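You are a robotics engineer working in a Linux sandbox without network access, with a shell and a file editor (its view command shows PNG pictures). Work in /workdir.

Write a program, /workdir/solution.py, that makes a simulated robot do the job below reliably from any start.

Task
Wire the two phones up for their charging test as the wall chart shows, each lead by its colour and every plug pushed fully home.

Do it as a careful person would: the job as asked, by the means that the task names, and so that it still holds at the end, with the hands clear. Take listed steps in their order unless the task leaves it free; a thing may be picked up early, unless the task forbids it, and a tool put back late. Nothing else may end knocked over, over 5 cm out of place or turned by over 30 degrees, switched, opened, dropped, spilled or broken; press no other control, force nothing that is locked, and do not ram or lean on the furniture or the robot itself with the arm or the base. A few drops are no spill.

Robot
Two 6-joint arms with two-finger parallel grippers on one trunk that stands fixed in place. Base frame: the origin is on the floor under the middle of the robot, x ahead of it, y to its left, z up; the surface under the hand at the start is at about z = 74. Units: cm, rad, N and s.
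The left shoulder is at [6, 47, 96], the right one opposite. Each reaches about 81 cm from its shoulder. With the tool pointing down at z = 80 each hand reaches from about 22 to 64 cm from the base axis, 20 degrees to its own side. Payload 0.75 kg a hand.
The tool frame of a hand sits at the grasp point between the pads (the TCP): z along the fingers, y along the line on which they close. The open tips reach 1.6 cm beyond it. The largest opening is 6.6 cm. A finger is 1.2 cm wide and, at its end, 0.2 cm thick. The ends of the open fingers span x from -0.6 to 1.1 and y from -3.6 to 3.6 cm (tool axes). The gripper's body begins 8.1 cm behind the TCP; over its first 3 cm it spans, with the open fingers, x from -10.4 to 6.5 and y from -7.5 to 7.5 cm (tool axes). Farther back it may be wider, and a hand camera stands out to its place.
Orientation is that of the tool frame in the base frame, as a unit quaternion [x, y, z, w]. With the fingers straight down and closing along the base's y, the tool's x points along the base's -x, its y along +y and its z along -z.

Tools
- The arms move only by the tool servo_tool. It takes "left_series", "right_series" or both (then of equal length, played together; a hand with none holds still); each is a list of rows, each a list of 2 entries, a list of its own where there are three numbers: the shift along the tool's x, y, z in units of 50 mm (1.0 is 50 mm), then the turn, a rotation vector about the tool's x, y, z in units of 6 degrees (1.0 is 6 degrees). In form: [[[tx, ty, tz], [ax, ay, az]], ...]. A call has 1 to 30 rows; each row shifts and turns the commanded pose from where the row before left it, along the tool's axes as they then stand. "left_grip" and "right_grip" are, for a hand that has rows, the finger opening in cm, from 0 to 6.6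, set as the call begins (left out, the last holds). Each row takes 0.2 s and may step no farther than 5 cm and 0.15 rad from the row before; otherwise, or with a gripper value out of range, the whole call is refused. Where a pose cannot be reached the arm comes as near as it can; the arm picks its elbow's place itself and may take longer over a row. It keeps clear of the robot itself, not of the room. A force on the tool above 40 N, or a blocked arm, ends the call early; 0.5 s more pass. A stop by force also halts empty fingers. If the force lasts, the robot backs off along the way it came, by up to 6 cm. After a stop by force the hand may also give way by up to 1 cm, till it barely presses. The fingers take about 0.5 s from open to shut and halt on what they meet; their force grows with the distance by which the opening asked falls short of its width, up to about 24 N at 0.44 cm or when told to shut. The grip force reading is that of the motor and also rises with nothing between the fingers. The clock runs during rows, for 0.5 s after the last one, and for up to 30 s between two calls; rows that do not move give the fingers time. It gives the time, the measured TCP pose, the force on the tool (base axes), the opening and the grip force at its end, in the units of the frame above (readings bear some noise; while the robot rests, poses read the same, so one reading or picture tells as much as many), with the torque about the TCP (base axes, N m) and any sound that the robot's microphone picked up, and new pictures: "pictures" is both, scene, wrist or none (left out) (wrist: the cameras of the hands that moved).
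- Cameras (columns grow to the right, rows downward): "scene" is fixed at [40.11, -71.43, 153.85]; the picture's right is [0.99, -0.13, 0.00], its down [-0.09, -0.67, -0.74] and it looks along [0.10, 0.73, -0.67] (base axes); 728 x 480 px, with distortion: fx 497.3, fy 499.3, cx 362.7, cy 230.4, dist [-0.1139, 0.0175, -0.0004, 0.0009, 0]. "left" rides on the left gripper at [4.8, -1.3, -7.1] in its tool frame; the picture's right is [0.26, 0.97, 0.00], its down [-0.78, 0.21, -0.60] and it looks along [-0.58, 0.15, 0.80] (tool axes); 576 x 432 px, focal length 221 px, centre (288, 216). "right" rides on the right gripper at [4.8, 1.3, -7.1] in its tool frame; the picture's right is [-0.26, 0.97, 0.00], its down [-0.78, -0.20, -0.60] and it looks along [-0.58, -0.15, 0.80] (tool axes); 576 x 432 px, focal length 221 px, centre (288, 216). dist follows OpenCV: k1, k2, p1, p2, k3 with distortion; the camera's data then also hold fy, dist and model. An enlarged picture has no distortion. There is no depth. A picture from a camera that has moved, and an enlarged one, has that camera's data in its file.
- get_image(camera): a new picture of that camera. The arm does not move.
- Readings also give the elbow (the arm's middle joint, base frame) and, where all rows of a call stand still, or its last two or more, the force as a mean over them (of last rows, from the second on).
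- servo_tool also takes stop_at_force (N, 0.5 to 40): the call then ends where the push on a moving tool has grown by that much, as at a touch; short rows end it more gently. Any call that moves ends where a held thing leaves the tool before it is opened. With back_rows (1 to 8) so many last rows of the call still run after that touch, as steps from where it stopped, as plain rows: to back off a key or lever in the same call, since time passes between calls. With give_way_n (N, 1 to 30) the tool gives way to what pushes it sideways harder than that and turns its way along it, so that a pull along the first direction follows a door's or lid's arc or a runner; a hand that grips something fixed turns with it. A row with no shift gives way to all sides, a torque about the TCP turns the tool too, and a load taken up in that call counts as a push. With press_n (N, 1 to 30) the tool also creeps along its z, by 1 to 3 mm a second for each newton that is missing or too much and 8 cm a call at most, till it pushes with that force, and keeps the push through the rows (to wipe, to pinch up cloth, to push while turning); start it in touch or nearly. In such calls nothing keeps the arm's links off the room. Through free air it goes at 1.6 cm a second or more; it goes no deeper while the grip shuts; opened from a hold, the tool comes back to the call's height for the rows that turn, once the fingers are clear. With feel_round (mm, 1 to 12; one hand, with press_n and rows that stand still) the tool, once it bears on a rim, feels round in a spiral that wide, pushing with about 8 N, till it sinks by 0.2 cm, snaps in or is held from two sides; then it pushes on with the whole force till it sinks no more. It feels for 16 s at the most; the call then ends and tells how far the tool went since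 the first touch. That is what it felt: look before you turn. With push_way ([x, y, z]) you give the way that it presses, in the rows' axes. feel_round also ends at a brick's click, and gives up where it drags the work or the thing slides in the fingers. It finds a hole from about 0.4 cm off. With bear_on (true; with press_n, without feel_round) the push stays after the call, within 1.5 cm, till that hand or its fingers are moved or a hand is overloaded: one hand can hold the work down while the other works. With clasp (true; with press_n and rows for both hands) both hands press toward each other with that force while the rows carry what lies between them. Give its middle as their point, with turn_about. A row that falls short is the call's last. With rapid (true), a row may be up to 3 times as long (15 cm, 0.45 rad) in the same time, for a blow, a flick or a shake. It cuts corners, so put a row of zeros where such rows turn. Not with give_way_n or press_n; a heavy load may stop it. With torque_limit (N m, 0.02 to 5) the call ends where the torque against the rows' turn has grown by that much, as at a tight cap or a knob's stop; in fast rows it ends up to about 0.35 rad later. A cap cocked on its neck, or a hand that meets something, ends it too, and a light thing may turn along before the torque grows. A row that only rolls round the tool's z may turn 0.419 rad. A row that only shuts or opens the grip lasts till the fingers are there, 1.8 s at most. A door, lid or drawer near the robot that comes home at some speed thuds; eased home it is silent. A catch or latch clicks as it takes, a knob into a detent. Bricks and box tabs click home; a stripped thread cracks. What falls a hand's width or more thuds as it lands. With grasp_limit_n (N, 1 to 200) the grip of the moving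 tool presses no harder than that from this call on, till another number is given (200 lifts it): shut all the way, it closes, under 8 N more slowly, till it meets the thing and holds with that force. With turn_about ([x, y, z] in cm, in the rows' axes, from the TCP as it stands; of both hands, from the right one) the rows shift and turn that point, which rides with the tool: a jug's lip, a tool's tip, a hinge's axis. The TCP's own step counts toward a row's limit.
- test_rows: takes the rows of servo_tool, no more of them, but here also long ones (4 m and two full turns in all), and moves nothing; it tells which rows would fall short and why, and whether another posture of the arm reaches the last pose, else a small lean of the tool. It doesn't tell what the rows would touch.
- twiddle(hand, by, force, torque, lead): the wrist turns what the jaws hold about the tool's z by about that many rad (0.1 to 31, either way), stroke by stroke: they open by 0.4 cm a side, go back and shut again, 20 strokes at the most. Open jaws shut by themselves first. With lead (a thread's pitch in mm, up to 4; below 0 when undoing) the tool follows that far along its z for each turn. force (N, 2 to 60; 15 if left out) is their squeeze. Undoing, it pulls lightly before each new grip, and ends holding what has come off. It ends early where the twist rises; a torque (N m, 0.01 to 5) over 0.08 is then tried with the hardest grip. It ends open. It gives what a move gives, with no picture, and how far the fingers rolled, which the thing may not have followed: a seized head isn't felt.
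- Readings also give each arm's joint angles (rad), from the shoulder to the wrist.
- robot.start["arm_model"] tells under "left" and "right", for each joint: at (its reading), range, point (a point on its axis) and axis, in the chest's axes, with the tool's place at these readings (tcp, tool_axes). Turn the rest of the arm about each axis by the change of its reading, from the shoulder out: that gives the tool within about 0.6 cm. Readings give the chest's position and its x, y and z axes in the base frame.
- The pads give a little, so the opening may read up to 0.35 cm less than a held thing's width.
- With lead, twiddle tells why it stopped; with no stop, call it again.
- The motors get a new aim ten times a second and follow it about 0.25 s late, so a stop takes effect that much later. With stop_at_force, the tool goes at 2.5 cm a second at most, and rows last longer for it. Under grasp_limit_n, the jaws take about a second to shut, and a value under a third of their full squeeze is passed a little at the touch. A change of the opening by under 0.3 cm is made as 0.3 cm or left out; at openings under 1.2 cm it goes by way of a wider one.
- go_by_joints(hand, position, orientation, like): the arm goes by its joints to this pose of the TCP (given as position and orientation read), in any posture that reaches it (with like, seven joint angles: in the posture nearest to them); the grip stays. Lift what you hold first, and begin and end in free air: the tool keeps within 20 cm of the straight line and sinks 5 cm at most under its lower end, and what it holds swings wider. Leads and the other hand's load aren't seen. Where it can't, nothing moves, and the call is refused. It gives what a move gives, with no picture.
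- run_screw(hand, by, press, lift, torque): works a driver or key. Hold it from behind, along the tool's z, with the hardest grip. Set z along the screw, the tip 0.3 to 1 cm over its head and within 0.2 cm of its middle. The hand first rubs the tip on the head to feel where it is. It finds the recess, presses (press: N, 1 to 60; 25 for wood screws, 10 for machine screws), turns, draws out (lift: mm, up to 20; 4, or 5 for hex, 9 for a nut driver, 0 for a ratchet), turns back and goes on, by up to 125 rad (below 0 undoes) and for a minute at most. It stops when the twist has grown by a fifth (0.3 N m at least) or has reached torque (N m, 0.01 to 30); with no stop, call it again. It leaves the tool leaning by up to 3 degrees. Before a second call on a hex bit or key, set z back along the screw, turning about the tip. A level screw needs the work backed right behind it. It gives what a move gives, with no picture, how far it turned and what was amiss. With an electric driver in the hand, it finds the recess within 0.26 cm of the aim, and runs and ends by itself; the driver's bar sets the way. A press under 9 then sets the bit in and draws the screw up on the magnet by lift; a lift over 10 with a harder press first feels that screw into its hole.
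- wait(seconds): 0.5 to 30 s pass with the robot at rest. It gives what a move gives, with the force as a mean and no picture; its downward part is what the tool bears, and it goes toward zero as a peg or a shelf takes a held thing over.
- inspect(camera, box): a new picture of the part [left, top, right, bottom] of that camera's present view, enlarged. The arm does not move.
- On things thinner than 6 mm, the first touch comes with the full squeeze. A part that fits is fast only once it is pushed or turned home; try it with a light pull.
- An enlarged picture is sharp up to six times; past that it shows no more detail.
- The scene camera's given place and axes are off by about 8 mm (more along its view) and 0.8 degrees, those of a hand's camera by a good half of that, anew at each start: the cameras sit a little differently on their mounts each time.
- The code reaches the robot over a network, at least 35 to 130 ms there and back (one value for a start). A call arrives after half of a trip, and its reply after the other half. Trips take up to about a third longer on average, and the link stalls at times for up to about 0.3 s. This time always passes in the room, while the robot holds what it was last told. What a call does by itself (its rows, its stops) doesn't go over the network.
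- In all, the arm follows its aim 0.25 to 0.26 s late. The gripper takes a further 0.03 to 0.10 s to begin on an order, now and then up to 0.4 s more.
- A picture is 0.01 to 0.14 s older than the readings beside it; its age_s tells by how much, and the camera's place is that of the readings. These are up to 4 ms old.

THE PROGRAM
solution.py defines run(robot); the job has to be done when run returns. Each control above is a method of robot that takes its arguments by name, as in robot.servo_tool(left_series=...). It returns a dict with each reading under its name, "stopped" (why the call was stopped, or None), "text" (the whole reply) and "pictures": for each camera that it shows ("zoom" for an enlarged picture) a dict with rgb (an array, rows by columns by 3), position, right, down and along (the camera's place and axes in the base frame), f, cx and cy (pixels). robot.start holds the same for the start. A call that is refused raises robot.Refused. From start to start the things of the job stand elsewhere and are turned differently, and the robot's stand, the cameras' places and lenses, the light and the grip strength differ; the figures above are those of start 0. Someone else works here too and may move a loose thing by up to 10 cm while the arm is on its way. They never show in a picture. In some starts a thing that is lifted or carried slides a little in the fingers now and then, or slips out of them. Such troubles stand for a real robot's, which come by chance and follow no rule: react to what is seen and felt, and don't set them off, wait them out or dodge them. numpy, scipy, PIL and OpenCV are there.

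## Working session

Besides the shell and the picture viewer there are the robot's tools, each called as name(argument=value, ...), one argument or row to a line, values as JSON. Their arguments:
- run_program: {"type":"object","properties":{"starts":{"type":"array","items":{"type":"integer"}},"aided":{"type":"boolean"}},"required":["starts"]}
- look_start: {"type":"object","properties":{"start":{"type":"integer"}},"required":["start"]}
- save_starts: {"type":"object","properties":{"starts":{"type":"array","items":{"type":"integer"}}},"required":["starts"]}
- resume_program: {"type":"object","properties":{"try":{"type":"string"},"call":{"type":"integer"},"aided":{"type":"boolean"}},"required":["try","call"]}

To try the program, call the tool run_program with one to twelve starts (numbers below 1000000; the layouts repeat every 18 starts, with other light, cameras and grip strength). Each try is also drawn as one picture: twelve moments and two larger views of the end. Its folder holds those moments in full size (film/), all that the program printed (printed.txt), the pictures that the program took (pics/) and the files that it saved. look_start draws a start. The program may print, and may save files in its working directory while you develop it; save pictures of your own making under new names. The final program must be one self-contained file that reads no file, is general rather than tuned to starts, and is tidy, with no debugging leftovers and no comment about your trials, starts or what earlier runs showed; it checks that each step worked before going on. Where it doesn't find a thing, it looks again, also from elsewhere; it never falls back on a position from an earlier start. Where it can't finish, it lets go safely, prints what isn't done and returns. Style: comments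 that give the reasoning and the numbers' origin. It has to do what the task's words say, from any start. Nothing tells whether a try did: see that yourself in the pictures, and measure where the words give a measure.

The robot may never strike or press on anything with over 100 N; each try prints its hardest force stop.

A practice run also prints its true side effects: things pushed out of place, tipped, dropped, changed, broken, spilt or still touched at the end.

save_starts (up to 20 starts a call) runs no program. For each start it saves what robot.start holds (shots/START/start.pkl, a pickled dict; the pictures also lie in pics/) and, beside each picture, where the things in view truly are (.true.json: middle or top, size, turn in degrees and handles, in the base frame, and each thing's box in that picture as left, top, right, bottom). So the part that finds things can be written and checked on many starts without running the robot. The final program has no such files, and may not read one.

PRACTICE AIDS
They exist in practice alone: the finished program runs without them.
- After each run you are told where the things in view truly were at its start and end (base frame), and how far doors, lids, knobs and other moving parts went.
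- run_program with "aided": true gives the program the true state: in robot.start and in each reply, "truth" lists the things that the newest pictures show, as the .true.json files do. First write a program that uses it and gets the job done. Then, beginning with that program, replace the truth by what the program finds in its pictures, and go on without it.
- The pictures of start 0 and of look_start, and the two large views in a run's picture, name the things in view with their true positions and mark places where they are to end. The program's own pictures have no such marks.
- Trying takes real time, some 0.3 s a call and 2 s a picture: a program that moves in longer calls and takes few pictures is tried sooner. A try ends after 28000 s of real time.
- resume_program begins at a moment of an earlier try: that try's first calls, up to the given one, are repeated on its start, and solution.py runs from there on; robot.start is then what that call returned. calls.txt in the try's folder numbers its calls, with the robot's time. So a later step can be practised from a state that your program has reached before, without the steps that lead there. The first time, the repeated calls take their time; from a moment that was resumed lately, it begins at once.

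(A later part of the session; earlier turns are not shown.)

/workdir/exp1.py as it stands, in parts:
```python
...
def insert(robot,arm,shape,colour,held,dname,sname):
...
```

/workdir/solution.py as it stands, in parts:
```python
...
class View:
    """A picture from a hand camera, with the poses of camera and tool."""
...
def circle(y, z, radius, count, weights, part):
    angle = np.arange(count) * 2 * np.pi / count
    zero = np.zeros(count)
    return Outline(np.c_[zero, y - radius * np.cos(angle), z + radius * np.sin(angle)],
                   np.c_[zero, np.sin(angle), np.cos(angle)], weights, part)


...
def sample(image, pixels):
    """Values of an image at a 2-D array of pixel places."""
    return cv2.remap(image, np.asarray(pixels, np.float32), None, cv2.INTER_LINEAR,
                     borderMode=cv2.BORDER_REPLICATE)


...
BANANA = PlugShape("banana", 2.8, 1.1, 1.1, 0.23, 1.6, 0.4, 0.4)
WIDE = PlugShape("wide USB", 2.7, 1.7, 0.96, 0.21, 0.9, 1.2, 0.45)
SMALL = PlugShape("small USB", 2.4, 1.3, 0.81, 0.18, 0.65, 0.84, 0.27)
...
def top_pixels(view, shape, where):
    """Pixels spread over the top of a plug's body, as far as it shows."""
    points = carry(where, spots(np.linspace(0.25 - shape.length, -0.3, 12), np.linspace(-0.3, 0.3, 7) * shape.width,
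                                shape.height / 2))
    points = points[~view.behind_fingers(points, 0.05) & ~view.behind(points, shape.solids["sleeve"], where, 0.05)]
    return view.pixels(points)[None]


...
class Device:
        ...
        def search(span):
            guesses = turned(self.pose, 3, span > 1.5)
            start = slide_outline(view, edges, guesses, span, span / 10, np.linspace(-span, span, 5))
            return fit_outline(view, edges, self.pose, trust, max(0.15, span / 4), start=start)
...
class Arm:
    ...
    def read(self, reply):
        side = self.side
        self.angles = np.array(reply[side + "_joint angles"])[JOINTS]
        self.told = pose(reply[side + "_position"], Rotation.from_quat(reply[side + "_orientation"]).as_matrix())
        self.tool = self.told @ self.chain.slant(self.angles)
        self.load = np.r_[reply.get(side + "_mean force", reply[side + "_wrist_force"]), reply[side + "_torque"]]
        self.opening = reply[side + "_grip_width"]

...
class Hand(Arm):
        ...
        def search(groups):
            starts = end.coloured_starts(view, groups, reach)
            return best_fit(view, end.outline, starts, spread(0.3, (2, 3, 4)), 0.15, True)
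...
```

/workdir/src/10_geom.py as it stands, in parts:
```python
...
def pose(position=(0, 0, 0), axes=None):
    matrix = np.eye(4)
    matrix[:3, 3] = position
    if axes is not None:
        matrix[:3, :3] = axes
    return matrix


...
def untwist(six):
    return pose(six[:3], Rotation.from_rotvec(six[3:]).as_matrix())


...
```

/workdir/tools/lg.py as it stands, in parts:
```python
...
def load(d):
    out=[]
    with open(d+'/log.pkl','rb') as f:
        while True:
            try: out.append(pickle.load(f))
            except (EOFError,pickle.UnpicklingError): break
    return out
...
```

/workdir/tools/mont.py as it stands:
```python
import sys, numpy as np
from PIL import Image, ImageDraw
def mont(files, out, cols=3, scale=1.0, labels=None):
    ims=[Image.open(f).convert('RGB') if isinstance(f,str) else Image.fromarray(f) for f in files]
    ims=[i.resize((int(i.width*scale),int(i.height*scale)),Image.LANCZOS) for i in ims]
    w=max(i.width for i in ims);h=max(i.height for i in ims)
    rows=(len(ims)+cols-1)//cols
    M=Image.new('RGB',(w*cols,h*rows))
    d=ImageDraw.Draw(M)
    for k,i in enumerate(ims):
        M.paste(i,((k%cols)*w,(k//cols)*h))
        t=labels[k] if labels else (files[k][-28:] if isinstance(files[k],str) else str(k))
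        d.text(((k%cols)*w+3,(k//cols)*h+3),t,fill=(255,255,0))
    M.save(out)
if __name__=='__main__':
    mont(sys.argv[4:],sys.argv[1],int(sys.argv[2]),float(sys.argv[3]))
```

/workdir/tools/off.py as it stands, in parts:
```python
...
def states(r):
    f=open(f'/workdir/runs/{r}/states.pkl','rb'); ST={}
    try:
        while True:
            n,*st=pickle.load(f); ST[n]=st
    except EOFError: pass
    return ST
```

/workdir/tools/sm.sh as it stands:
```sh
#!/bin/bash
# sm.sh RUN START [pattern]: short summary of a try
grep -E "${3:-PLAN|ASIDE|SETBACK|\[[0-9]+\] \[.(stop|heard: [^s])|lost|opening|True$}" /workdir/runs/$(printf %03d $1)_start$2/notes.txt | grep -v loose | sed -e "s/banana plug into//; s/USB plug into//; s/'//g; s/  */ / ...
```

View /workdir/view/a.png

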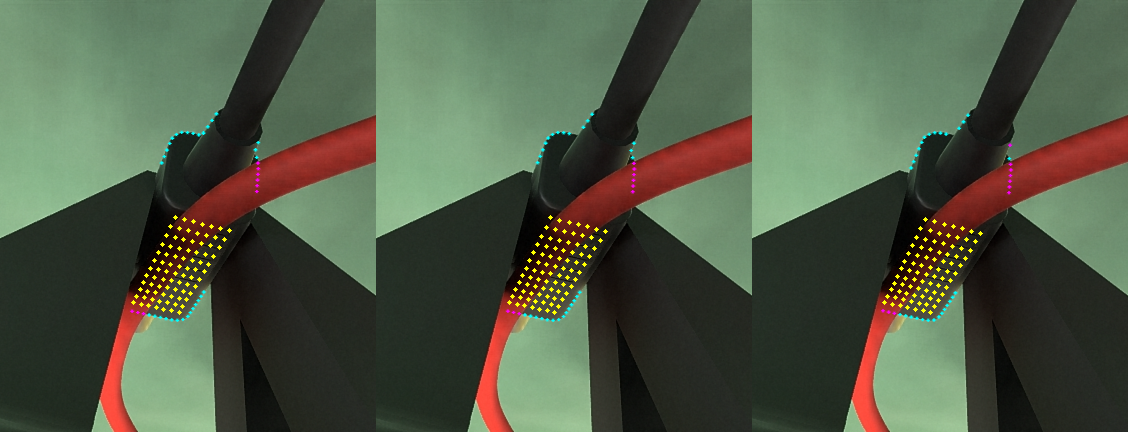

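```bash
cd /workdir && grep -l "lies across" runs/*/notes.txt | head -20; grep -h "DRAW" runs/*/notes.txt | wc -l; grep -l DRAW runs/*/notes.txt; ls -d runs/*/states.pkl | cut -c6-8 | uniq -c | tail -30; grep -n "take\|plug \[" runs/054_start10815/notes.txt | head -12; du -sh runs; df -h /workdir | tail -1
```

```text
runs/028_start4/notes.txt
runs/032_start12/notes.txt
runs/034_start133/notes.txt
21
runs/033_start7/notes.txt
runs/034_start205/notes.txt
runs/035_start318/notes.txt
runs/036_start47/notes.txt
runs/041_start39/notes.txt
runs/041_start520/notes.txt
runs/042_start39/notes.txt
runs/042_start520/notes.txt
runs/042_start604/notes.txt
runs/043_start1811/notes.txt
runs/044_start2711/notes.txt
runs/044_start2712/notes.txt
runs/044_start2713/notes.txt
      1 018
      1 019
      1 020
      1 021
      1 022
      1 023
      1 025
      1 026
      4 027
      4 028
      4 029
      8 030
      1 031
      8 032
      8 033
     10 034
     12 035
     12 036
      1 037
      1 038
     12 039
      2 040
      4 041
      8 042
     12 043
     12 044
     12 045
      3 050
      8 051
      1 054
27:59 R plug [ 40.01 -17.96  74.46] [ 0.2 -2.2 14.8] off [ 0.05 -0.35 -0.02] 0.99 93
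28:61 R plug [ 39.89 -17.95  74.63] [ 0.2 -1.3 14.7] off [-0.05  0.02  0.15] 1.0 90
29:61 R take [ 0.28 -0.36  2.16] [ 0.29 -0.36  2.12] [-0.2  1.2  0. ] [-1.75 -2.47  2.49]
30:63 R plug [ 39.92 -17.97  74.63] [-0.1 -0.9 14.7] off [ 0.03 -0.02 -0.01] 1.0 83
31:63 R take [0.07 0.08 0.18] [0.07 0.07 0.19] [-0.2 -0.4 -0.1] [-3.07 -3.63  5.22]
65:119 L plug [42.69 13.45 74.25] [ 1.9  8.4 27.8] off [ 0.26  0.39 -0.3 ] 0.74 63
66:121 L plug [42.33 13.1  74.76] [-0.3 -0.7 27.6] off [-0.26 -0.28  0.21] 0.94 81
67:121 L take [0.65 0.39 2.25] [0.66 0.43 2.22] [0.2 0.7 1.2] [-2.2   4.14  1.76]
68:123 L plug [42.3  13.07 74.79] [-0.5 -0.3 27.7] off [-0.03 -0.03  0.03] 0.94 72
69:123 L take [ 0.03 -0.12  0.11] [ 0.03 -0.13  0.12] [-0.2 -0.3 -0.2] [-1.97  4.23  3.08]
104:174 L plug [48.25  2.4  74.42] [  2.1  -2.  -32.9] off [-0.01 -0.2  -0.13] 0.94 88
105:176 L plug [48.28  2.37 74.6 ] [  2.5  -4.8 -33. ] off [ 0.14 -0.08  0.05] 0.88 81
29G	runs
/dev/vda        252G   33G   49G  40% /
```

```bash
cd /workdir && cat > tools/ov2.py <<'E'
"""Collect close views (before the grip) and held views (after the lift) with the plug's pose."""
import sys,glob,re,pickle,cv2,numpy as np,os
sys.path.insert(0,'/workdir'); sys.path.insert(0,'/workdir/tools')
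from lg import load,getpic
from solution import *
out=[]
for d in sorted(glob.glob('runs/0[3-5][0-9]_*')):
    if int(d[5:8])<34 or not os.path.exists(d+'/states.pkl') or not os.path.exists(d+'/notes.txt'): continue
    L=load(d); ST={}
    with open(d+'/states.pkl','rb') as f:
        while True:
            try: n,hs,es,ds=pickle.load(f); ST[n]=hs
            except Exception: break
    lines=open(d+'/notes.txt').read().split('\n'); cur=None; takes=[]
    for i,l in enumerate(lines):
        m=re.match(r'(\d+) [LR] (PLAN|ASIDE|DRAW) (\w+) (\w+)',l)
        if m: cur=(m[3],m[4],m[2])
        m=re.match(r'(\d+) ([LR]) plug \[(.*?)\] \[(.*?)\] off',l)
        if m and cur and i+1<len(lines) and lines[i+1].startswith(f'{m[1]} {m[2]} take'):
            n=int(m[1]); h=ST.get(n)
            if h is None or n>=len(L): continue
            h=h[m[2]=='R']
            P=untwist(np.r_[np.array(m[3].split(),float),np.radians(np.array(m[4].split(),float))])
            above=float(re.search(r'take \[(.*?)\]',lines[i+1])[1].split()[2])
            pic=dict(list(L[n][3]['pictures'].values())[0])
            out.append(dict(run=d[5:],n=n,kind='close',cur=cur,pic=pic,tool=h['tool'],mount=h['mount'],opening=h['opening'],pose=P,above=above))
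            if cur[2]=='PLAN':
                for k in range(n+1,min(n+9,len(L))):
                    if L[k][1]=='inspect':
                        g=ST.get(k)
                        if g and g[m[2]=='R']['held'] is not None:
                            g=g[m[2]=='R']
                            out.append(dict(run=d[5:],n=k,kind='held',cur=cur,pic=dict(list(L[k][3]['pictures'].values())[0]),tool=g['tool'],mount=g['mount'],opening=g['opening'],pose=g['tool']@g['held'],above=0))
                        break
pickle.dump(out,open('sets/overlay.pkl','wb')); print(len(out))
E
python3 tools/ov2.py; grep -n "^BANANA\|^WIDE\|^SMALL" src/30_shapes.py; grep -n "def untwist" -A6 src/10_geom.py;  grep -n "def twist" -A6 src/10_geom.py
```

```text
4500
116:BANANA = PlugShape("banana", 2.8, 1.1, 1.1, 0.23, 1.6, 0.4, 0.4)
117:WIDE = PlugShape("wide USB", 2.7, 1.7, 0.96, 0.21, 0.9, 1.2, 0.45)
118:SMALL = PlugShape("small USB", 2.4, 1.3, 0.81, 0.18, 0.65, 0.84, 0.27)
69:def untwist(six):
70-    return pose(six[:3], Rotation.from_rotvec(six[3:]).as_matrix())
71-
72-
73-def heading(matrix):
74-    """Direction of a frame's x axis seen from above, in degrees."""
75-    return float(np.degrees(np.arctan2(matrix[1, 0], matrix[0, 0])))
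64:def twist(matrix):
65-    """A small pose as six numbers: its shift and its rotation vector."""
66-    return np.r_[matrix[:3, 3], Rotation.from_matrix(matrix[:3, :3]).as_rotvec()]
67-
68-
69-def untwist(six):
70-    return pose(six[:3], Rotation.from_rotvec(six[3:]).as_matrix())
```

```bash
cd /workdir && cat > tools/ov3.py <<'E'
import sys,pickle,cv2,numpy as np
sys.path.insert(0,'/workdir'); sys.path.insert(0,'/workdir/tools')
from solution import *
D=pickle.load(open('sets/overlay.pkl','rb'))
SH={'banana':BANANA,'wide':WIDE,'small':SMALL}
def view_of(e):
    p=dict(e['pic']); p['rgb']=cv2.imdecode(p['rgb'],1); return View(p,e['tool'],e['mount'],e['opening'])
if __name__=='__main__':
    R=[]
    for e in D:
        v=view_of(e); px=top_pixels(v,SH[e['cur'][1]],e['pose'])
        R.append(np.log(sample(cv2.GaussianBlur(v.rgb,(0,0),2),px)[0]+12) if px.shape[1]>=20 else None)
    pickle.dump(R,open('sets/overlay_logs.pkl','wb'))
E
time python3 tools/ov3.py
cat > tools/ov4.py <<'E'
from ov3 import *
from mont import mont
R=pickle.load(open('sets/overlay_logs.pkl','rb'))
def old(l):
    l=l-np.median(l,0); return np.percentile(np.abs(l-0.75*l.mean(1,keepdims=True)).max(1),85)
def new(l):
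    t=l-0.75*l.mean(1,keepdims=True); return np.ptp(np.percentile(t,(12,88),axis=0),axis=0).max()
rows=[(i,old(l),new(l)) for i,l in enumerate(R) if l is not None]
if __name__=='__main__':
  for kind in('held','close'):
    for col in('red','black','blue','white'):
        r=np.array([x for x in rows if D[x[0]]['kind']==kind and D[x[0]]['cur'][0]==col and D[x[0]]['above']<0.8])
        print(kind,col,len(r),'old',np.percentile(r[:,1],(50,90,99,100)),'new',np.percentile(r[:,2],(50,90,99,100)),(r[:,1]>.36).sum(),(r[:,2]>.4).sum(),(r[:,2]>.5).sum())
  top=sorted([x for x in rows if D[x[0]]['above']<0.8],key=lambda x:-x[2])[:30]
  ims=[];lab=[]
  for i,o,n in top:
    e=D[i]; v=view_of(e); im=v.rgb.astype('u1').copy()
    for p in top_pixels(v,SH[e['cur'][1]],e['pose'])[0][::3]: cv2.circle(im,(int(p[0]),int(p[1])),2,(255,255,0),-1)
    ims.append(im); lab.append(f"{e['run'][1:3]}.{e['run'][9:]} {e['n']} {e['kind'][0]} {o:.2f} {n:.2f}")
  mont(ims,'view/a.png',6,0.42,lab)
E
cd /workdir && PYTHONPATH=tools python3 tools/ov4.py
```

```text
real	0m25.077s
user	0m24.847s
sys	0m0.396s
Traceback (most recent call last):
  File "/workdir/tools/ov4.py", line 1, in <module>
    from ov3 import *
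  File "/workdir/tools/ov3.py", line 1, in <module>
    import sys,pickle,cv2,numpy as np
ModuleNotFoundError: No module named 'cv2'
```

View /workdir/view/a.png

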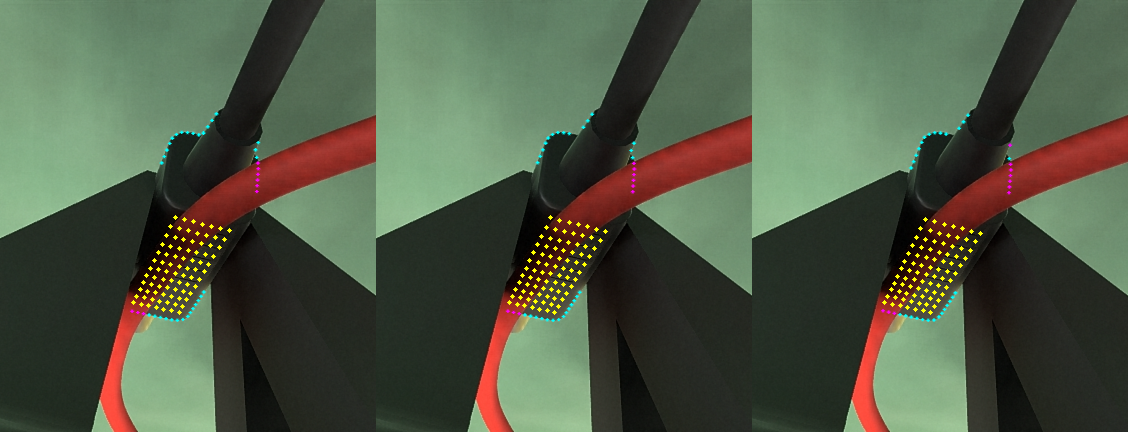

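```bash
cd /workdir && python3 tools/ov4.py
```

```text
held red 443 old [0.1  0.2  0.48 0.7 ] new [0.16 0.31 0.63 0.81] 9 23 12
held black 446 old [0.06 0.1  0.18 0.52] new [0.09 0.16 0.26 0.6 ] 2 2 2
held blue 454 old [0.07 0.17 0.48 0.53] new [0.11 0.25 0.59 0.78] 18 26 17
held white 463 old [0.05 0.1  0.27 0.3 ] new [0.08 0.18 0.33 0.42] 0 1 0
close red 310 old [0.08 0.15 0.28 0.52] new [0.13 0.24 0.35 0.57] 2 2 1
close black 360 old [0.04 0.07 0.54 0.68] new [0.07 0.12 0.62 0.75] 5 5 5
close blue 327 old [0.05 0.1  0.36 0.53] new [0.08 0.15 0.43 0.74] 4 4 3
close white 451 old [0.03 0.07 0.17 0.26] new [0.04 0.1  0.21 0.27] 0 0 0
```

View /workdir/view/a.png

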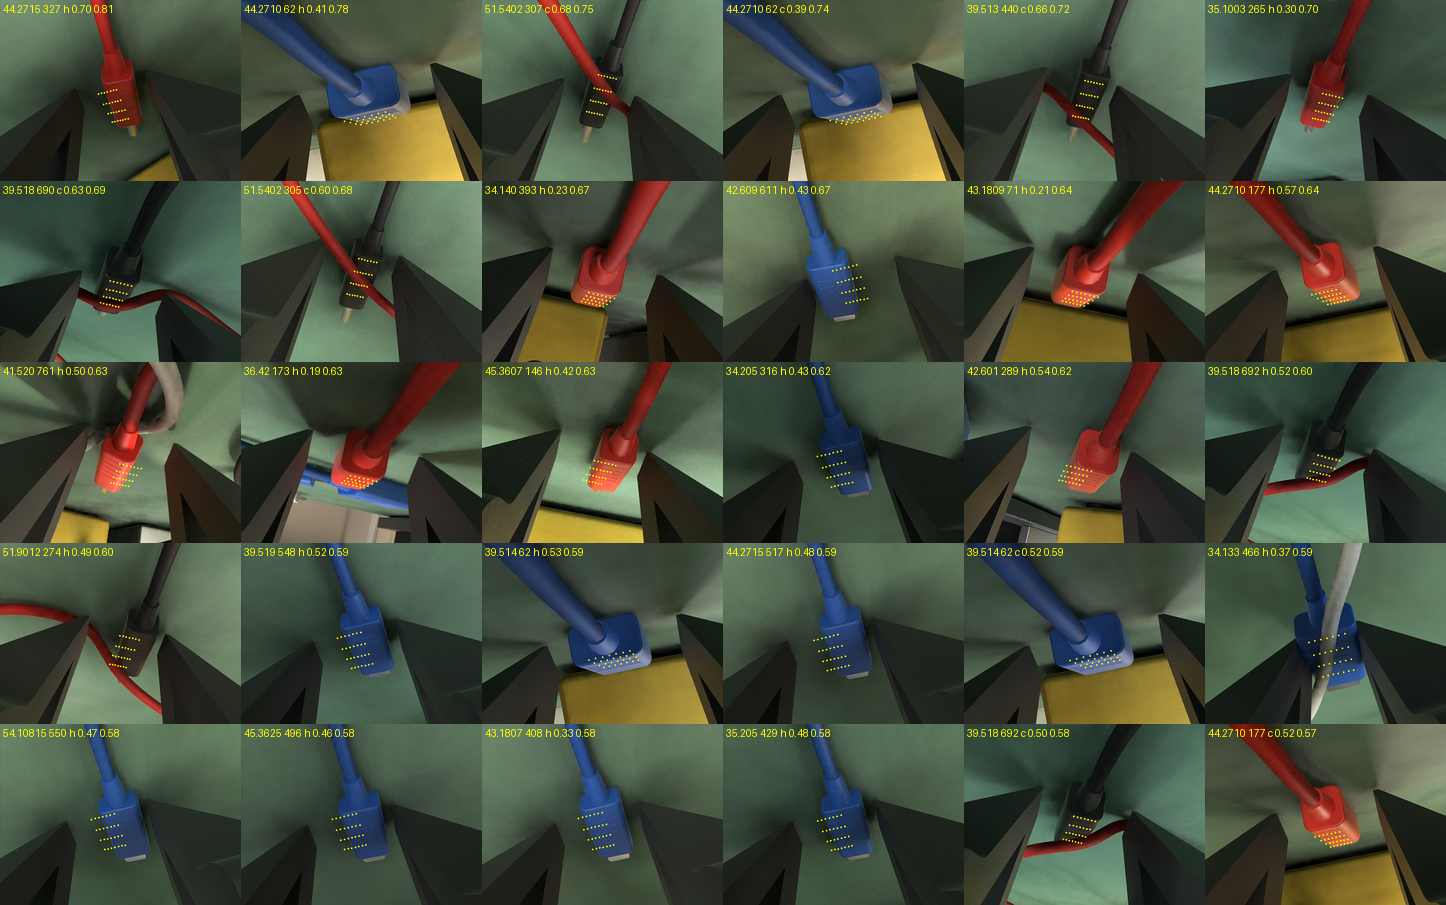

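```bash
cd /workdir && cat > tools/ov5.py <<'E'
from ov4 import *
ok=[x for x in rows if D[x[0]]['kind']=='held' and D[x[0]]['opening']<SH[D[x[0]]['cur'][1]].width+0.2]
for col in('red','black','blue','white'):
    r=np.array([x for x in ok if D[x[0]]['cur'][0]==col])
    print(col,len(r),'old',np.percentile(r[:,1],(50,90,99,100)),'new',np.percentile(r[:,2],(50,90,99,100)))
top=sorted(ok,key=lambda x:-x[2])[:12]
ims=[];lab=[]
for i,o,n in top:
    e=D[i]; v=view_of(e); im=v.rgb.astype('u1').copy()
    for p in top_pixels(v,SH[e['cur'][1]],e['pose'])[0][::3]: cv2.circle(im,(int(p[0]),int(p[1])),2,(255,255,0),-1)
    ims.append(im); lab.append(f"{e['run'][1:3]}.{e['run'][9:]} {e['n']} {e['kind'][0]} {o:.2f} {n:.2f}")
mont(ims,'view/a.png',6,0.42,lab)
for i,o,n in sorted([x for x in rows if D[x[0]]['kind']=='close' and x[2]>0.36],key=lambda x:-x[2]):
    e=D[i]; print(e['run'],e['n'],e['cur'],round(e['above'],1),round(o,2),round(n,2), 'pitch',round(float(np.degrees(np.arcsin(-e['tool'][2,2])))))
E
python3 tools/ov5.py
```

```text
red 220 old [0.11 0.21 0.29 0.31] new [0.17 0.28 0.43 0.46]
black 222 old [0.06 0.1  0.14 0.15] new [0.1  0.15 0.2  0.23]
blue 227 old [0.08 0.14 0.26 0.37] new [0.12 0.21 0.36 0.59]
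white 231 old [0.06 0.1  0.15 0.18] new [0.09 0.16 0.23 0.42]
042_start520 461 ('black', 'banana', 'ASIDE') 2.8 0.76 0.82 pitch 82
039_start513 438 ('black', 'banana', 'ASIDE') 2.7 0.66 0.79 pitch 81
051_start9012 272 ('black', 'banana', 'PLAN') 3.1 0.69 0.79 pitch 69
051_start5402 303 ('black', 'banana', 'ASIDE') 2.8 0.71 0.79 pitch 81
051_start5402 307 ('black', 'banana', 'ASIDE') 0.2 0.68 0.75 pitch 81
039_start518 688 ('black', 'banana', 'PLAN') 2.4 0.52 0.74 pitch 52
044_start2710 62 ('blue', 'wide', 'PLAN') -0.0 0.39 0.74 pitch 39
034_start1003 483 ('white', 'small', 'ASIDE') 2.5 0.67 0.73 pitch 52
039_start513 440 ('black', 'banana', 'ASIDE') -0.1 0.66 0.72 pitch 81
039_start518 690 ('black', 'banana', 'PLAN') 0.6 0.63 0.69 pitch 51
051_start5402 305 ('black', 'banana', 'ASIDE') -0.3 0.6 0.68 pitch 83
039_start514 62 ('blue', 'wide', 'PLAN') 0.2 0.52 0.59 pitch 38
039_start518 692 ('black', 'banana', 'PLAN') 0.2 0.5 0.58 pitch 52
044_start2710 177 ('red', 'banana', 'PLAN') 0.0 0.52 0.57 pitch 46
044_start2712 305 ('blue', 'wide', 'PLAN') 0.2 0.53 0.57 pitch 39
034_start318 488 ('blue', 'wide', 'PLAN') 2.6 0.26 0.5 pitch 72
039_start519 225 ('red', 'banana', 'PLAN') 0.1 0.43 0.47 pitch 39
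039_start505 290 ('blue', 'wide', 'PLAN') 0.1 0.38 0.46 pitch 39
034_start133 487 ('blue', 'wide', 'PLAN') 0.4 0.3 0.37 pitch 51
042_start520 540 ('red', 'banana', 'PLAN') 0.1 0.13 0.36 pitch 56
```

View /workdir/view/a.png

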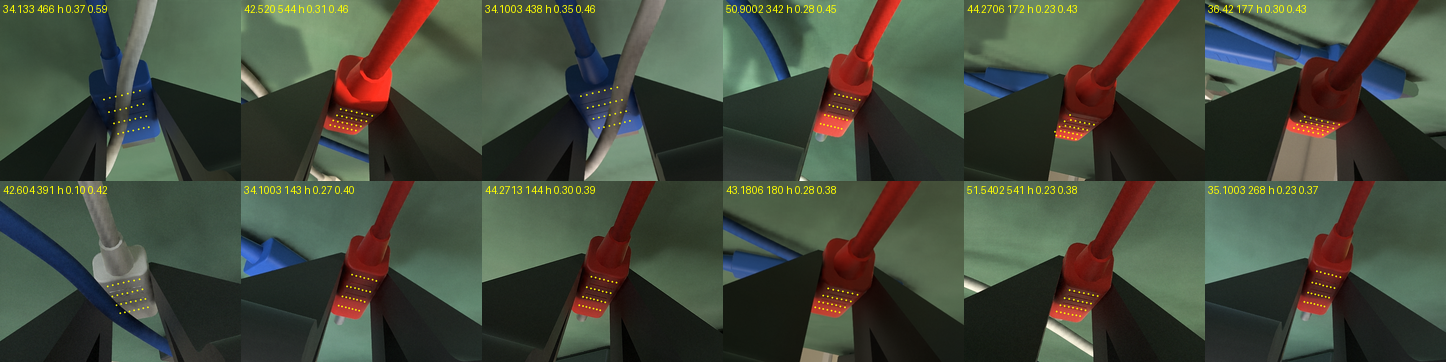

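```bash
cd /workdir && cat > tools/ov6.py <<'E'
import sys,glob,re,pickle,cv2,numpy as np,os
sys.path.insert(0,'/workdir'); sys.path.insert(0,'/workdir/tools')
from lg import load
from solution import *
SH={'banana':BANANA,'wide':WIDE,'small':SMALL}
out=[]
for d in sorted(glob.glob('runs/0[3-5][0-9]_*')):
    if int(d[5:8])<39 or not os.path.exists(d+'/states.pkl') or not os.path.exists(d+'/notes.txt'): continue
    L=load(d); ST={}
    with open(d+'/states.pkl','rb') as f:
        while True:
            try: n,hs,es,ds=pickle.load(f); ST[n]=hs
            except Exception: break
    for l in open(d+'/notes.txt'):
        m=re.match(r'(\d+) ([LR]) loose (\w+) (\w+).*?\[(.*?)\] \[(.*?)\] \[(.*?)\] (\d+) (\w+) (\w+) (\w+)',l)
        if m and m[11]=='True' and float(re.sub(r'[^\d.]','',m[7].replace('np.float64','')))>0.55 and int(m[8])>45 and int(m[1]) in ST and int(m[1])<len(L):
            n=int(m[1]); h=ST[n][m[2]=='R']
            P=untwist(np.r_[np.array(m[5].split(),float),np.radians(np.array(m[6].split(),float))])
            e=dict(run=d[5:],n=n,kind='loose',cur=(m[3],m[4],m[9]),pic=dict(list(L[n][3]['pictures'].values())[0]),tool=h['tool'],mount=h['mount'],opening=h['opening'],pose=P)
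            p=dict(e['pic']); p['rgb']=cv2.imdecode(p['rgb'],1); v=View(p,e['tool'],e['mount'],e['opening'])
            px=top_pixels(v,SH[m[4]],P)
            if px.shape[1]>=20:
                e['logs']=np.log(sample(cv2.GaussianBlur(v.rgb,(0,0),2),px)[0]+12); out.append(e)
pickle.dump(out,open('sets/overlay_loose.pkl','wb')); print(len(out))
E
python3 tools/ov6.py
cat > tools/ov7.py <<'E'
from ov4 import *
E=pickle.load(open('sets/overlay_loose.pkl','rb'))
for e,l in zip(D,R):
    if l is not None and e['kind']=='held' and e['opening']<SH[e['cur'][1]].width+0.2: e['logs']=l; E.append(e)
def score(l):
    t=l-0.75*l.mean(1,keepdims=True)
    lo,hi=np.percentile(t,(12,88),axis=0)
    return (hi-lo).max(), np.ptp(lo+hi)/2
for e in E: e['old']=old(e['logs']); e['new'],e['sat']=score(e['logs']); e['rel']=e['new']/(0.3+0.2*e['sat'])
for kind in('held','loose'):
  for col in('red','black','blue','white'):
    r=np.array([(e['old'],e['new'],e['sat'],e['rel']) for e in E if e['kind']==kind and e['cur'][0]==col])
    print(kind,col,len(r),'sat',np.percentile(r[:,2],(1,50,99)),'new',np.percentile(r[:,1],(50,90,99)),'rel',np.percentile(r[:,3],(50,90,99)),(r[:,0]>.36).sum(),(r[:,3]>1).sum(),((r[:,0]>.36)&(r[:,3]<=1)).sum())
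top=sorted([e for e in E if e['rel']>0.8 and e['old']<=0.36 or e['rel']<=1 and e['old']>0.36],key=lambda e:-e['rel'])[:42]
ims=[];lab=[]
for e in top:
    v=view_of(e); im=v.rgb.astype('u1').copy(); px=top_pixels(v,SH[e['cur'][1]],e['pose'])[0]
    for p in px[::5]: cv2.circle(im,(int(p[0]),int(p[1])),2,(255,255,0),-1)
    c=np.clip(px.mean(0).astype(int),(130,130),(446,302)); im=im[c[1]-130:c[1]+130,c[0]-130:c[0]+130]
    ims.append(im); lab.append(f"{e['run'][1:3]}.{e['run'][9:]} {e['n']} {e['kind'][0]} {e['old']:.2f} {e['rel']:.2f} {e['cur'][2][0]}")
mont(ims,'view/a.png',7,0.75,lab)
E
python3 tools/ov7.py
```

```text
Traceback (most recent call last):
  File "/workdir/tools/ov6.py", line 16, in <module>
    if m and m[11]=='True' and float(re.sub(r'[^\d.]','',m[7].replace('np.float64','')))>0.55 and int(m[8])>45 and int(m[1]) in ST and int(m[1])<len(L):
                               ~~~~~^^^^^^^^^^^^^^^^^^^^^^^^^^^^^^^^^^^^^^^^^^^^^^^^^^^^
ValueError: could not convert string to float: '0.40.84'
Traceback (most recent call last):
  File "/workdir/tools/ov7.py", line 2, in <module>
    E=pickle.load(open('sets/overlay_loose.pkl','rb'))
                  ~~~~^^^^^^^^^^^^^^^^^^^^^^^^^^^^^^^
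FileNotFoundError: [Errno 2] No such file or directory: 'sets/overlay_loose.pkl'
```

View /workdir/view/a.png

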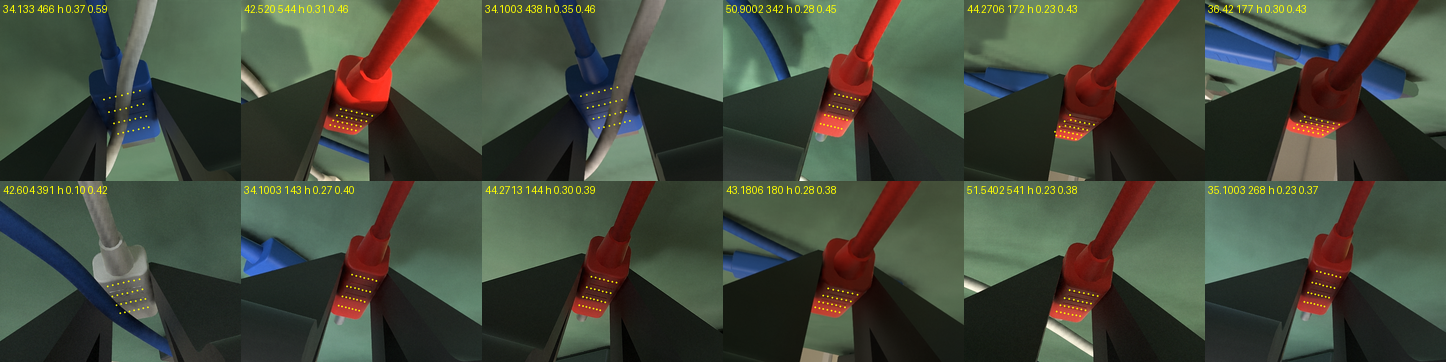

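```bash
cd /workdir && python3 - <<'E'
s=open('tools/ov6.py').read()
s=s.replace("""float(re.sub(r'[^\\d.]','',m[7].replace('np.float64','')))>0.55""","""max(map(float,re.findall(r'\\d\\.\\d+',m[7])))>0.55""")
open('tools/ov6.py','w').write(s)
E
python3 tools/ov6.py && python3 tools/ov7.py
```

```text
3475
held red 220 sat [0.35 0.96 1.36] new [0.17 0.28 0.43] rel [0.35 0.58 0.86] 0 0 0
held black 222 sat [0.01 0.11 0.44] new [0.1  0.15 0.2 ] rel [0.3  0.45 0.58] 0 0 0
held blue 227 sat [0.06 0.5  0.88] new [0.12 0.21 0.36] rel [0.3  0.54 1.04] 1 4 0
held white 231 sat [0.03 0.15 0.3 ] new [0.09 0.16 0.23] rel [0.27 0.46 0.69] 0 1 0
loose red 841 sat [0.69 1.24 1.52] new [0.09 0.3  0.73] rel [0.16 0.58 1.61] 10 42 0
loose black 748 sat [0.01 0.1  0.23] new [0.04 0.1  0.27] rel [0.13 0.31 0.83] 5 5 0
loose blue 989 sat [0.63 0.86 1.12] new [0.04 0.09 0.32] rel [0.08 0.18 0.74] 2 4 0
loose white 897 sat [0.02 0.12 0.24] new [0.01 0.02 0.12] rel [0.03 0.07 0.36] 0 1 0
```

View /workdir/view/a.png

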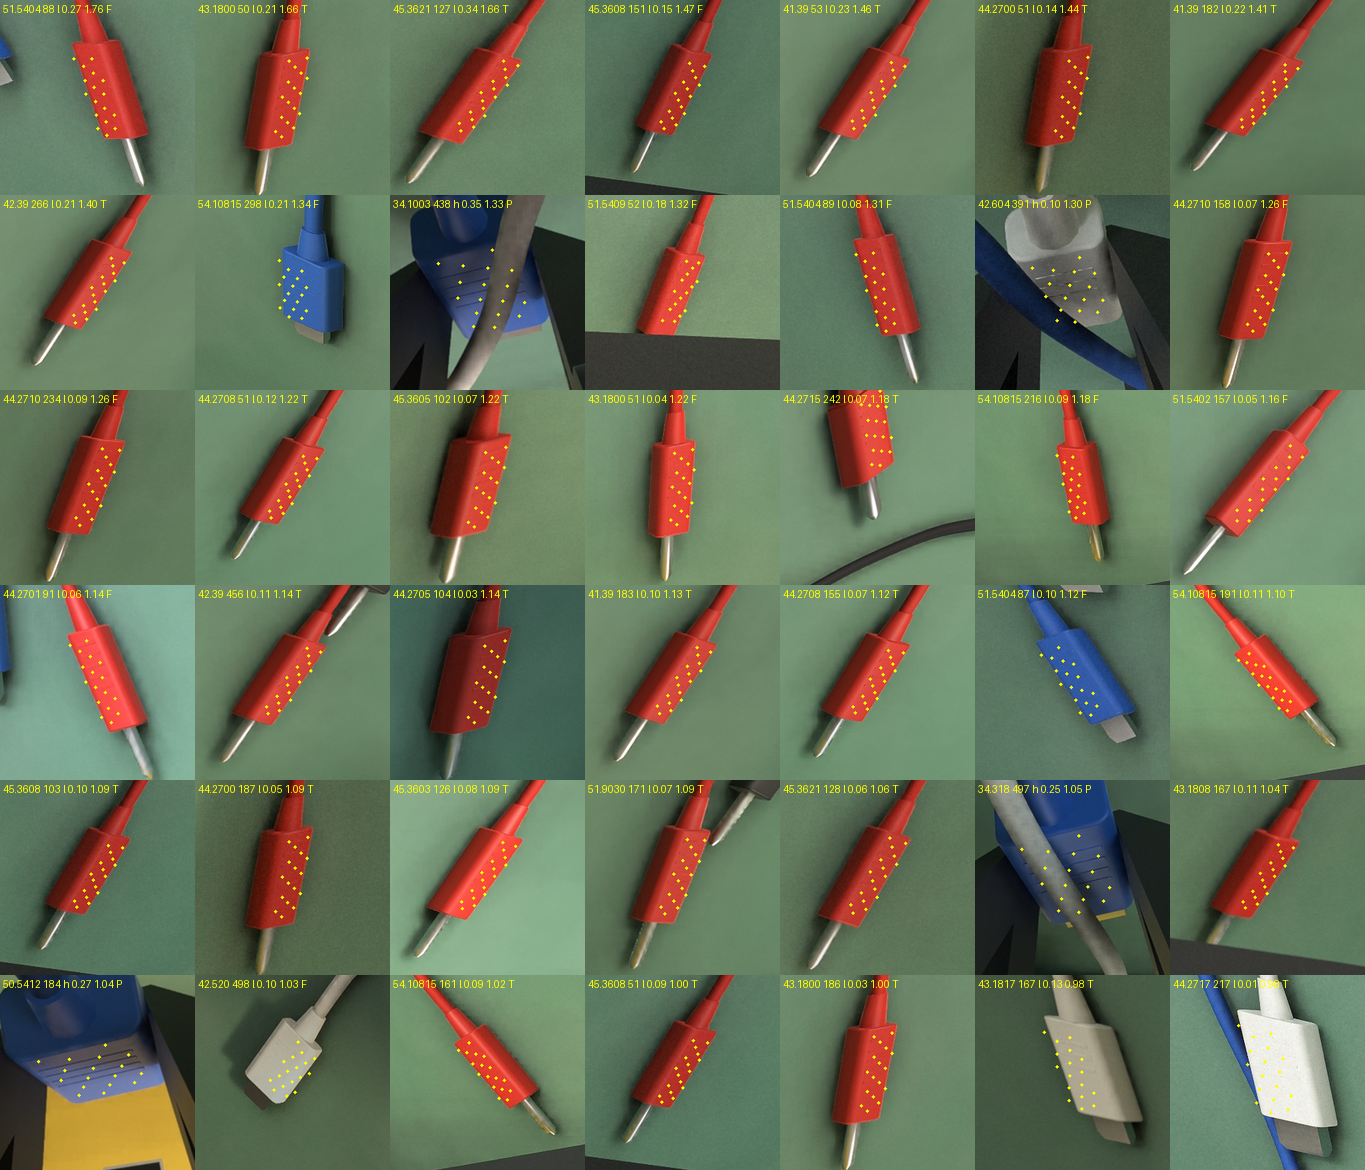

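```bash
cd /workdir && cat > tools/ov8.py <<'E'
from ov4 import *
import json
E=pickle.load(open('sets/overlay_loose.pkl','rb'))
for e,l in zip(D,R):
    if l is not None and e['kind']=='held' and e['opening']<SH[e['cur'][1]].width+0.2: e['logs']=l; E.append(e)
for q in (15,17,20):
    for e in E:
        l=e['logs']; t=l-0.75*l.mean(1,keepdims=True); lo,hi=np.percentile(t,(q,100-q),axis=0)
        e['rel']=(hi-lo).max()/(0.3+0.2*np.ptp(lo+hi)/2); e['old']=old(l)
    print(q,'held',[(e['run'][1:3]+'.'+e['run'][9:],e['n'],e['cur'][0],round(float(e['rel']),2)) for e in sorted(E,key=lambda e:-e['rel']) if e['kind']=='held'][:9])
    Ls=[e for e in E if e['kind']=='loose']
    print('  loose old',sum(e['old']>.36 for e in Ls),'new',sum(e['rel']>1 for e in Ls),'lost',sum(e['old']>.36 and e['rel']<=1 for e in Ls),'gained',[(e['run'][1:3]+'.'+e['run'][9:],e['n'],e['cur'][0],e['cur'][2],round(float(e['rel']),2)) for e in Ls if e['old']<=.36 and e['rel']>1])
E
python3 tools/ov8.py; bash tools/sm.sh 34 1003; echo; bash tools/sm.sh 34 318; echo; bash tools/sm.sh 34 133 | tail -12;  echo; bash tools/sm.sh 42 604 | sed -n 8,30p
```

```text
15 held [('34.133', 466, 'blue', 1.45), ('34.1003', 438, 'blue', 1.28), ('50.5412', 184, 'blue', 0.98), ('34.318', 497, 'blue', 0.98), ('50.9002', 342, 'red', 0.94), ('42.520', 544, 'red', 0.93), ('44.2706', 172, 'red', 0.83), ('34.1003', 314, 'blue', 0.81), ('34.1003', 143, 'red', 0.8)]
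  loose old 17 new 16 lost 1 gained []
17 held [('34.133', 466, 'blue', 1.36), ('34.1003', 438, 'blue', 1.24), ('34.318', 497, 'blue', 0.96), ('50.9002', 342, 'red', 0.93), ('50.5412', 184, 'blue', 0.93), ('42.520', 544, 'red', 0.92), ('44.2706', 172, 'red', 0.79), ('34.1003', 314, 'blue', 0.79), ('34.1003', 143, 'red', 0.78)]
  loose old 17 new 15 lost 2 gained []
20 held [('34.133', 466, 'blue', 1.25), ('34.1003', 438, 'blue', 1.17), ('50.9002', 342, 'red', 0.91), ('42.520', 544, 'red', 0.9), ('50.5412', 184, 'blue', 0.88), ('34.318', 497, 'blue', 0.86), ('34.1003', 314, 'blue', 0.75), ('51.5402', 541, 'red', 0.75), ('44.2706', 172, 'red', 0.73)]
  loose old 17 new 13 lost 4 gained []
67 R ASIDE blue wide meter OUT B [39.76 -3.06 74.48] [ 0. 0. 29.2] [42. -8. 74.48] [0. 0. 0.1] 82 True
90 L PLAN red supply PLUS 0.89 left 52 0 0.89
121 L push 14 [ 1.35 0.05 -0.08] [-6.75 -3.58 -2.8 ] True
133 L PLAN red meter PLUS 0.91 left 58 0 0.92
169 L push 14 [1.15 0.01 0.03] [-8.97 -4.32 -1.87] True
185 L PLAN black meter MINUS 0.89 left 52 0 0.89
226 L push 14 [1.24 0.02 0. ] [-6.32 -4.38 -1.84] True
239 L PLAN black supply MINUS 0.95 left 52 0 0.95
272 L push 15 [ 1.59 0.02 -0.02] [-7.8 -2.52 -2.27] True
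285 R ASIDE white wide meter OUT A [ 44.19 -26.01 74.48] [ 0. 0. -22.6] [ 40. -20. 74.48] [ 0. 0. -0.1] 64 False
305 R PLAN blue small holder blue phone 0.88 right 46 0 0.88
333 R push 13 [ 0.47 0.05 -0. ] [-9.58 1.3 -0.32] True
343 R ASIDE blue wide meter OUT B [41.91 -7.44 74.48] [ 0. 0. 41.4] [38. -5. 74.48] [ 0. 0. -0.1] 64 False
364 R PLAN white wide meter OUT A 0.69 right 46 0 0.69
397 R push 13 [0.38 0.05 0.08] [-7.01 3.4 -1.62] True
409 R ASIDE white small holder white phone [ 40.87 -31.46 74.41] [ 0. 0. -69.9] [ 39. -34. 74.41] [ 0. 0. -0.4] 82 True
426 R PLAN blue wide meter OUT B 0.76 right 64 0 0.89
468 R push 14 [0.41 0.08 0.19] [-9.13 3.24 -0.66] True
479 R ASIDE white small holder white phone [ 41.51 -29.09 74.41] [ 0. 0. -63.4] [ 40. -33. 74.41] [ 0. 0. -0.4] 48 True
491 L SETBACK white small holder white phone the plug is not where it was
501 R PLAN white small holder white phone 0.3 right 40 0 0.97
505 L SETBACK white small holder white phone the plug is not where it was
515 R PLAN white small holder white phone 0.34 right 40 0 0.97
519 L SETBACK white small holder white phone the plug is not where it was
529 R PLAN white small holder white phone 0.35 right 40 0 0.97
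533 L SETBACK white small holder white phone the plug is not where it was
543 R PLAN white small holder white phone 0.29 right 40 0 0.97
547 L SETBACK white small holder white phone the plug is not where it was
557 R PLAN white small holder white phone 0.32 right 40 0 0.97
561 L SETBACK white small holder white phone the plug is not where it was

62 L PLAN red meter PLUS 0.58 right 52 15 0.81
100 R push 15 [ 1.25 -0.01 0.02] [-7. 4.35 -3.89] True
117 L PLAN black supply MINUS 0.75 left 46 0 0.95
148 L push 14 [ 1.4 0.04 -0.03] [-11.1 -1.61 -0.14] True
167 L ASIDE black meter MINUS [42.71 3. 74.55] [ 0. 0. -23.6] [40. 10. 74.55] [0. 0. 2.6] 64 False
197 L ASIDE black meter MINUS [42.19 6.21 74.55] [ 0. 0. -25.] [42. 11. 74.55] [0. 0. 2.6] 64 False
219 L PLAN red supply PLUS 0.87 left 52 0 0.95
249 L push 13 [ 1.37 -0.02 -0.07] [-7.43 -4.52 -1.6 ] True
258 L PLAN black meter MINUS 0.91 left 58 -15 0.91
298 L push 15 [ 1.32 -0.01 -0.11] [-11.57 -1.71 -1.69] True
315 R PLAN blue small holder blue phone 0.7 right 70 0 0.72
349 R push 14 [ 0.45 -0.02 0.01] [-10.31 -0.02 -1.9 ] True
361 R ASIDE blue wide meter OUT B [ 44.37 -13.76 74.48] [ 0. 0. 64.1] [ 38. -15. 74.48] [0. 0. 2.5] 64 False
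380 R ASIDE blue wide meter OUT B [ 38.54 -13.5 74.48] [ 0. 0. 60.5] [ 43. -23. 74.48] [0. 0. 2.5] 64 False
399 R PLAN white wide meter OUT A 0.49 right 52 0 0.76
435 R push 14 [0.4 0.08 0.16] [-6.6 3.27 -3.45] True
447 R PLAN white small holder white phone 0.76 right 40 0 0.76
476 R push 13 [0.48 0.14 0.14] [-7.18 0.7 -1.93] True
484 R PLAN blue wide meter OUT B 0.55 right 70 0 0.74
523 R push 14 [0.6 0.07 0.14] [-7.97 1.51 -2.04] True
556 R opening 1.68
558 L SETBACK white wide meter OUT A a cord is caught in the fingers
620 R opening 1.65
622 L SETBACK white wide meter OUT A a cord is caught in the fingers
658 R opening 1.75
660 L SETBACK white wide meter OUT A a cord is caught in the fingers

293 R ASIDE white small holder white phone [ 42.2 -32.3 74.41] [ 0. 0. -12.2] [ 40. -40. 74.41] [ 0. 0. -2.] 64 False
316 R PLAN blue small holder blue phone 0.57 right 76 0 0.57
346 R push 13 [ 0.43 -0.09 -0.02] [-9.28 1.17 -3.02] True
358 R ASIDE blue wide meter OUT B [ 42.27 -12.7 74.48] [ 0. 0. 44.2] [ 38. -12. 74.48] [0. 0. 2.7] 64 False
379 R PLAN white wide meter OUT A 0.55 right 52 0 0.66
437 R ASIDE white small holder white phone [ 40.31 -38.44 74.41] [ 0. 0. -72.1] [ 38. -40. 74.41] [ 0. 0. -2.2] 82 True
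454 R PLAN blue wide meter OUT B 0.53 right 70 0 0.77
470 L SETBACK blue wide meter OUT B another cord lies across the plug
481 R PLAN blue wide meter OUT B 0.52 right 52 0 0.79
525 R push 14 [0.62 0.03 0.13] [-11.92 1.1 0.72] True
536 R PLAN white small holder white phone 0.92 right 58 0 0.92
565 R push 13 [ 0.4 -0.04 0.04] [-7.84 1.79 -2.03] True

193 R push 15 [ 1.33 -0.01 0.12] [-11.31 3.01 -1.12] True
220 R PLAN white wide meter OUT A 0.5 right 70 0 0.6
260 R push 13 [0.55 0.07 0.22] [-9.98 2.7 0.35] True
284 R ASIDE white small holder white phone [ 48.69 -38.23 74.41] [ 0. 0. -45.3] [ 46. -42. 74.41] [ 0. 0. -8.4] 56 False
287 L SETBACK white small holder white phone the plug is not where it was
308 R ASIDE white small holder white phone [ 48.65 -38.2 74.41] [ 0. 0. -45.3] [ 46. -42. 74.41] [ 0. 0. -8.5] 56 False
329 R PLAN blue small holder blue phone 0.72 right 70 0 0.72
362 R push 14 [ 0.42 0. -0.01] [-6.4 2.85 -2.64] True
380 R PLAN white small holder white phone 0.98 right 58 0 0.97
393 - socket lost 0.25 18
 [397] [heard: pop]
397 L SETBACK white small holder white phone the device is not where it was
418 L ASIDE black meter MINUS [44.41 6.39 74.55] [ 0. 0. 33.6] [38. 5. 74.55] [ 0. 0. -0.8] 64 False
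440 L PLAN red supply PLUS 0.52 left 46 -15 0.77
481 L push 20 [ 1.38 0.01 -0. ] [-14.25 -2.8 -3.46] True
492 L PLAN black meter MINUS 0.66 left 52 -30 0.77
515 L opening 0.0
524 L SETBACK black meter MINUS the plug is not in the fingers
539 L PLAN black supply MINUS 0.95 left 52 0 0.95
582 L push 22 [ 1.41 0.06 -0.07] [-16.71 -3.33 -1.45] True
603 L PLAN black meter MINUS 0.59 left 46 -30 0.77
644 L push 16 [ 1.48 -0.04 -0. ] [-11.42 -3.97 -3.4 ] True
656 R PLAN white small holder white phone 0.95 right 58 0 0.95
```

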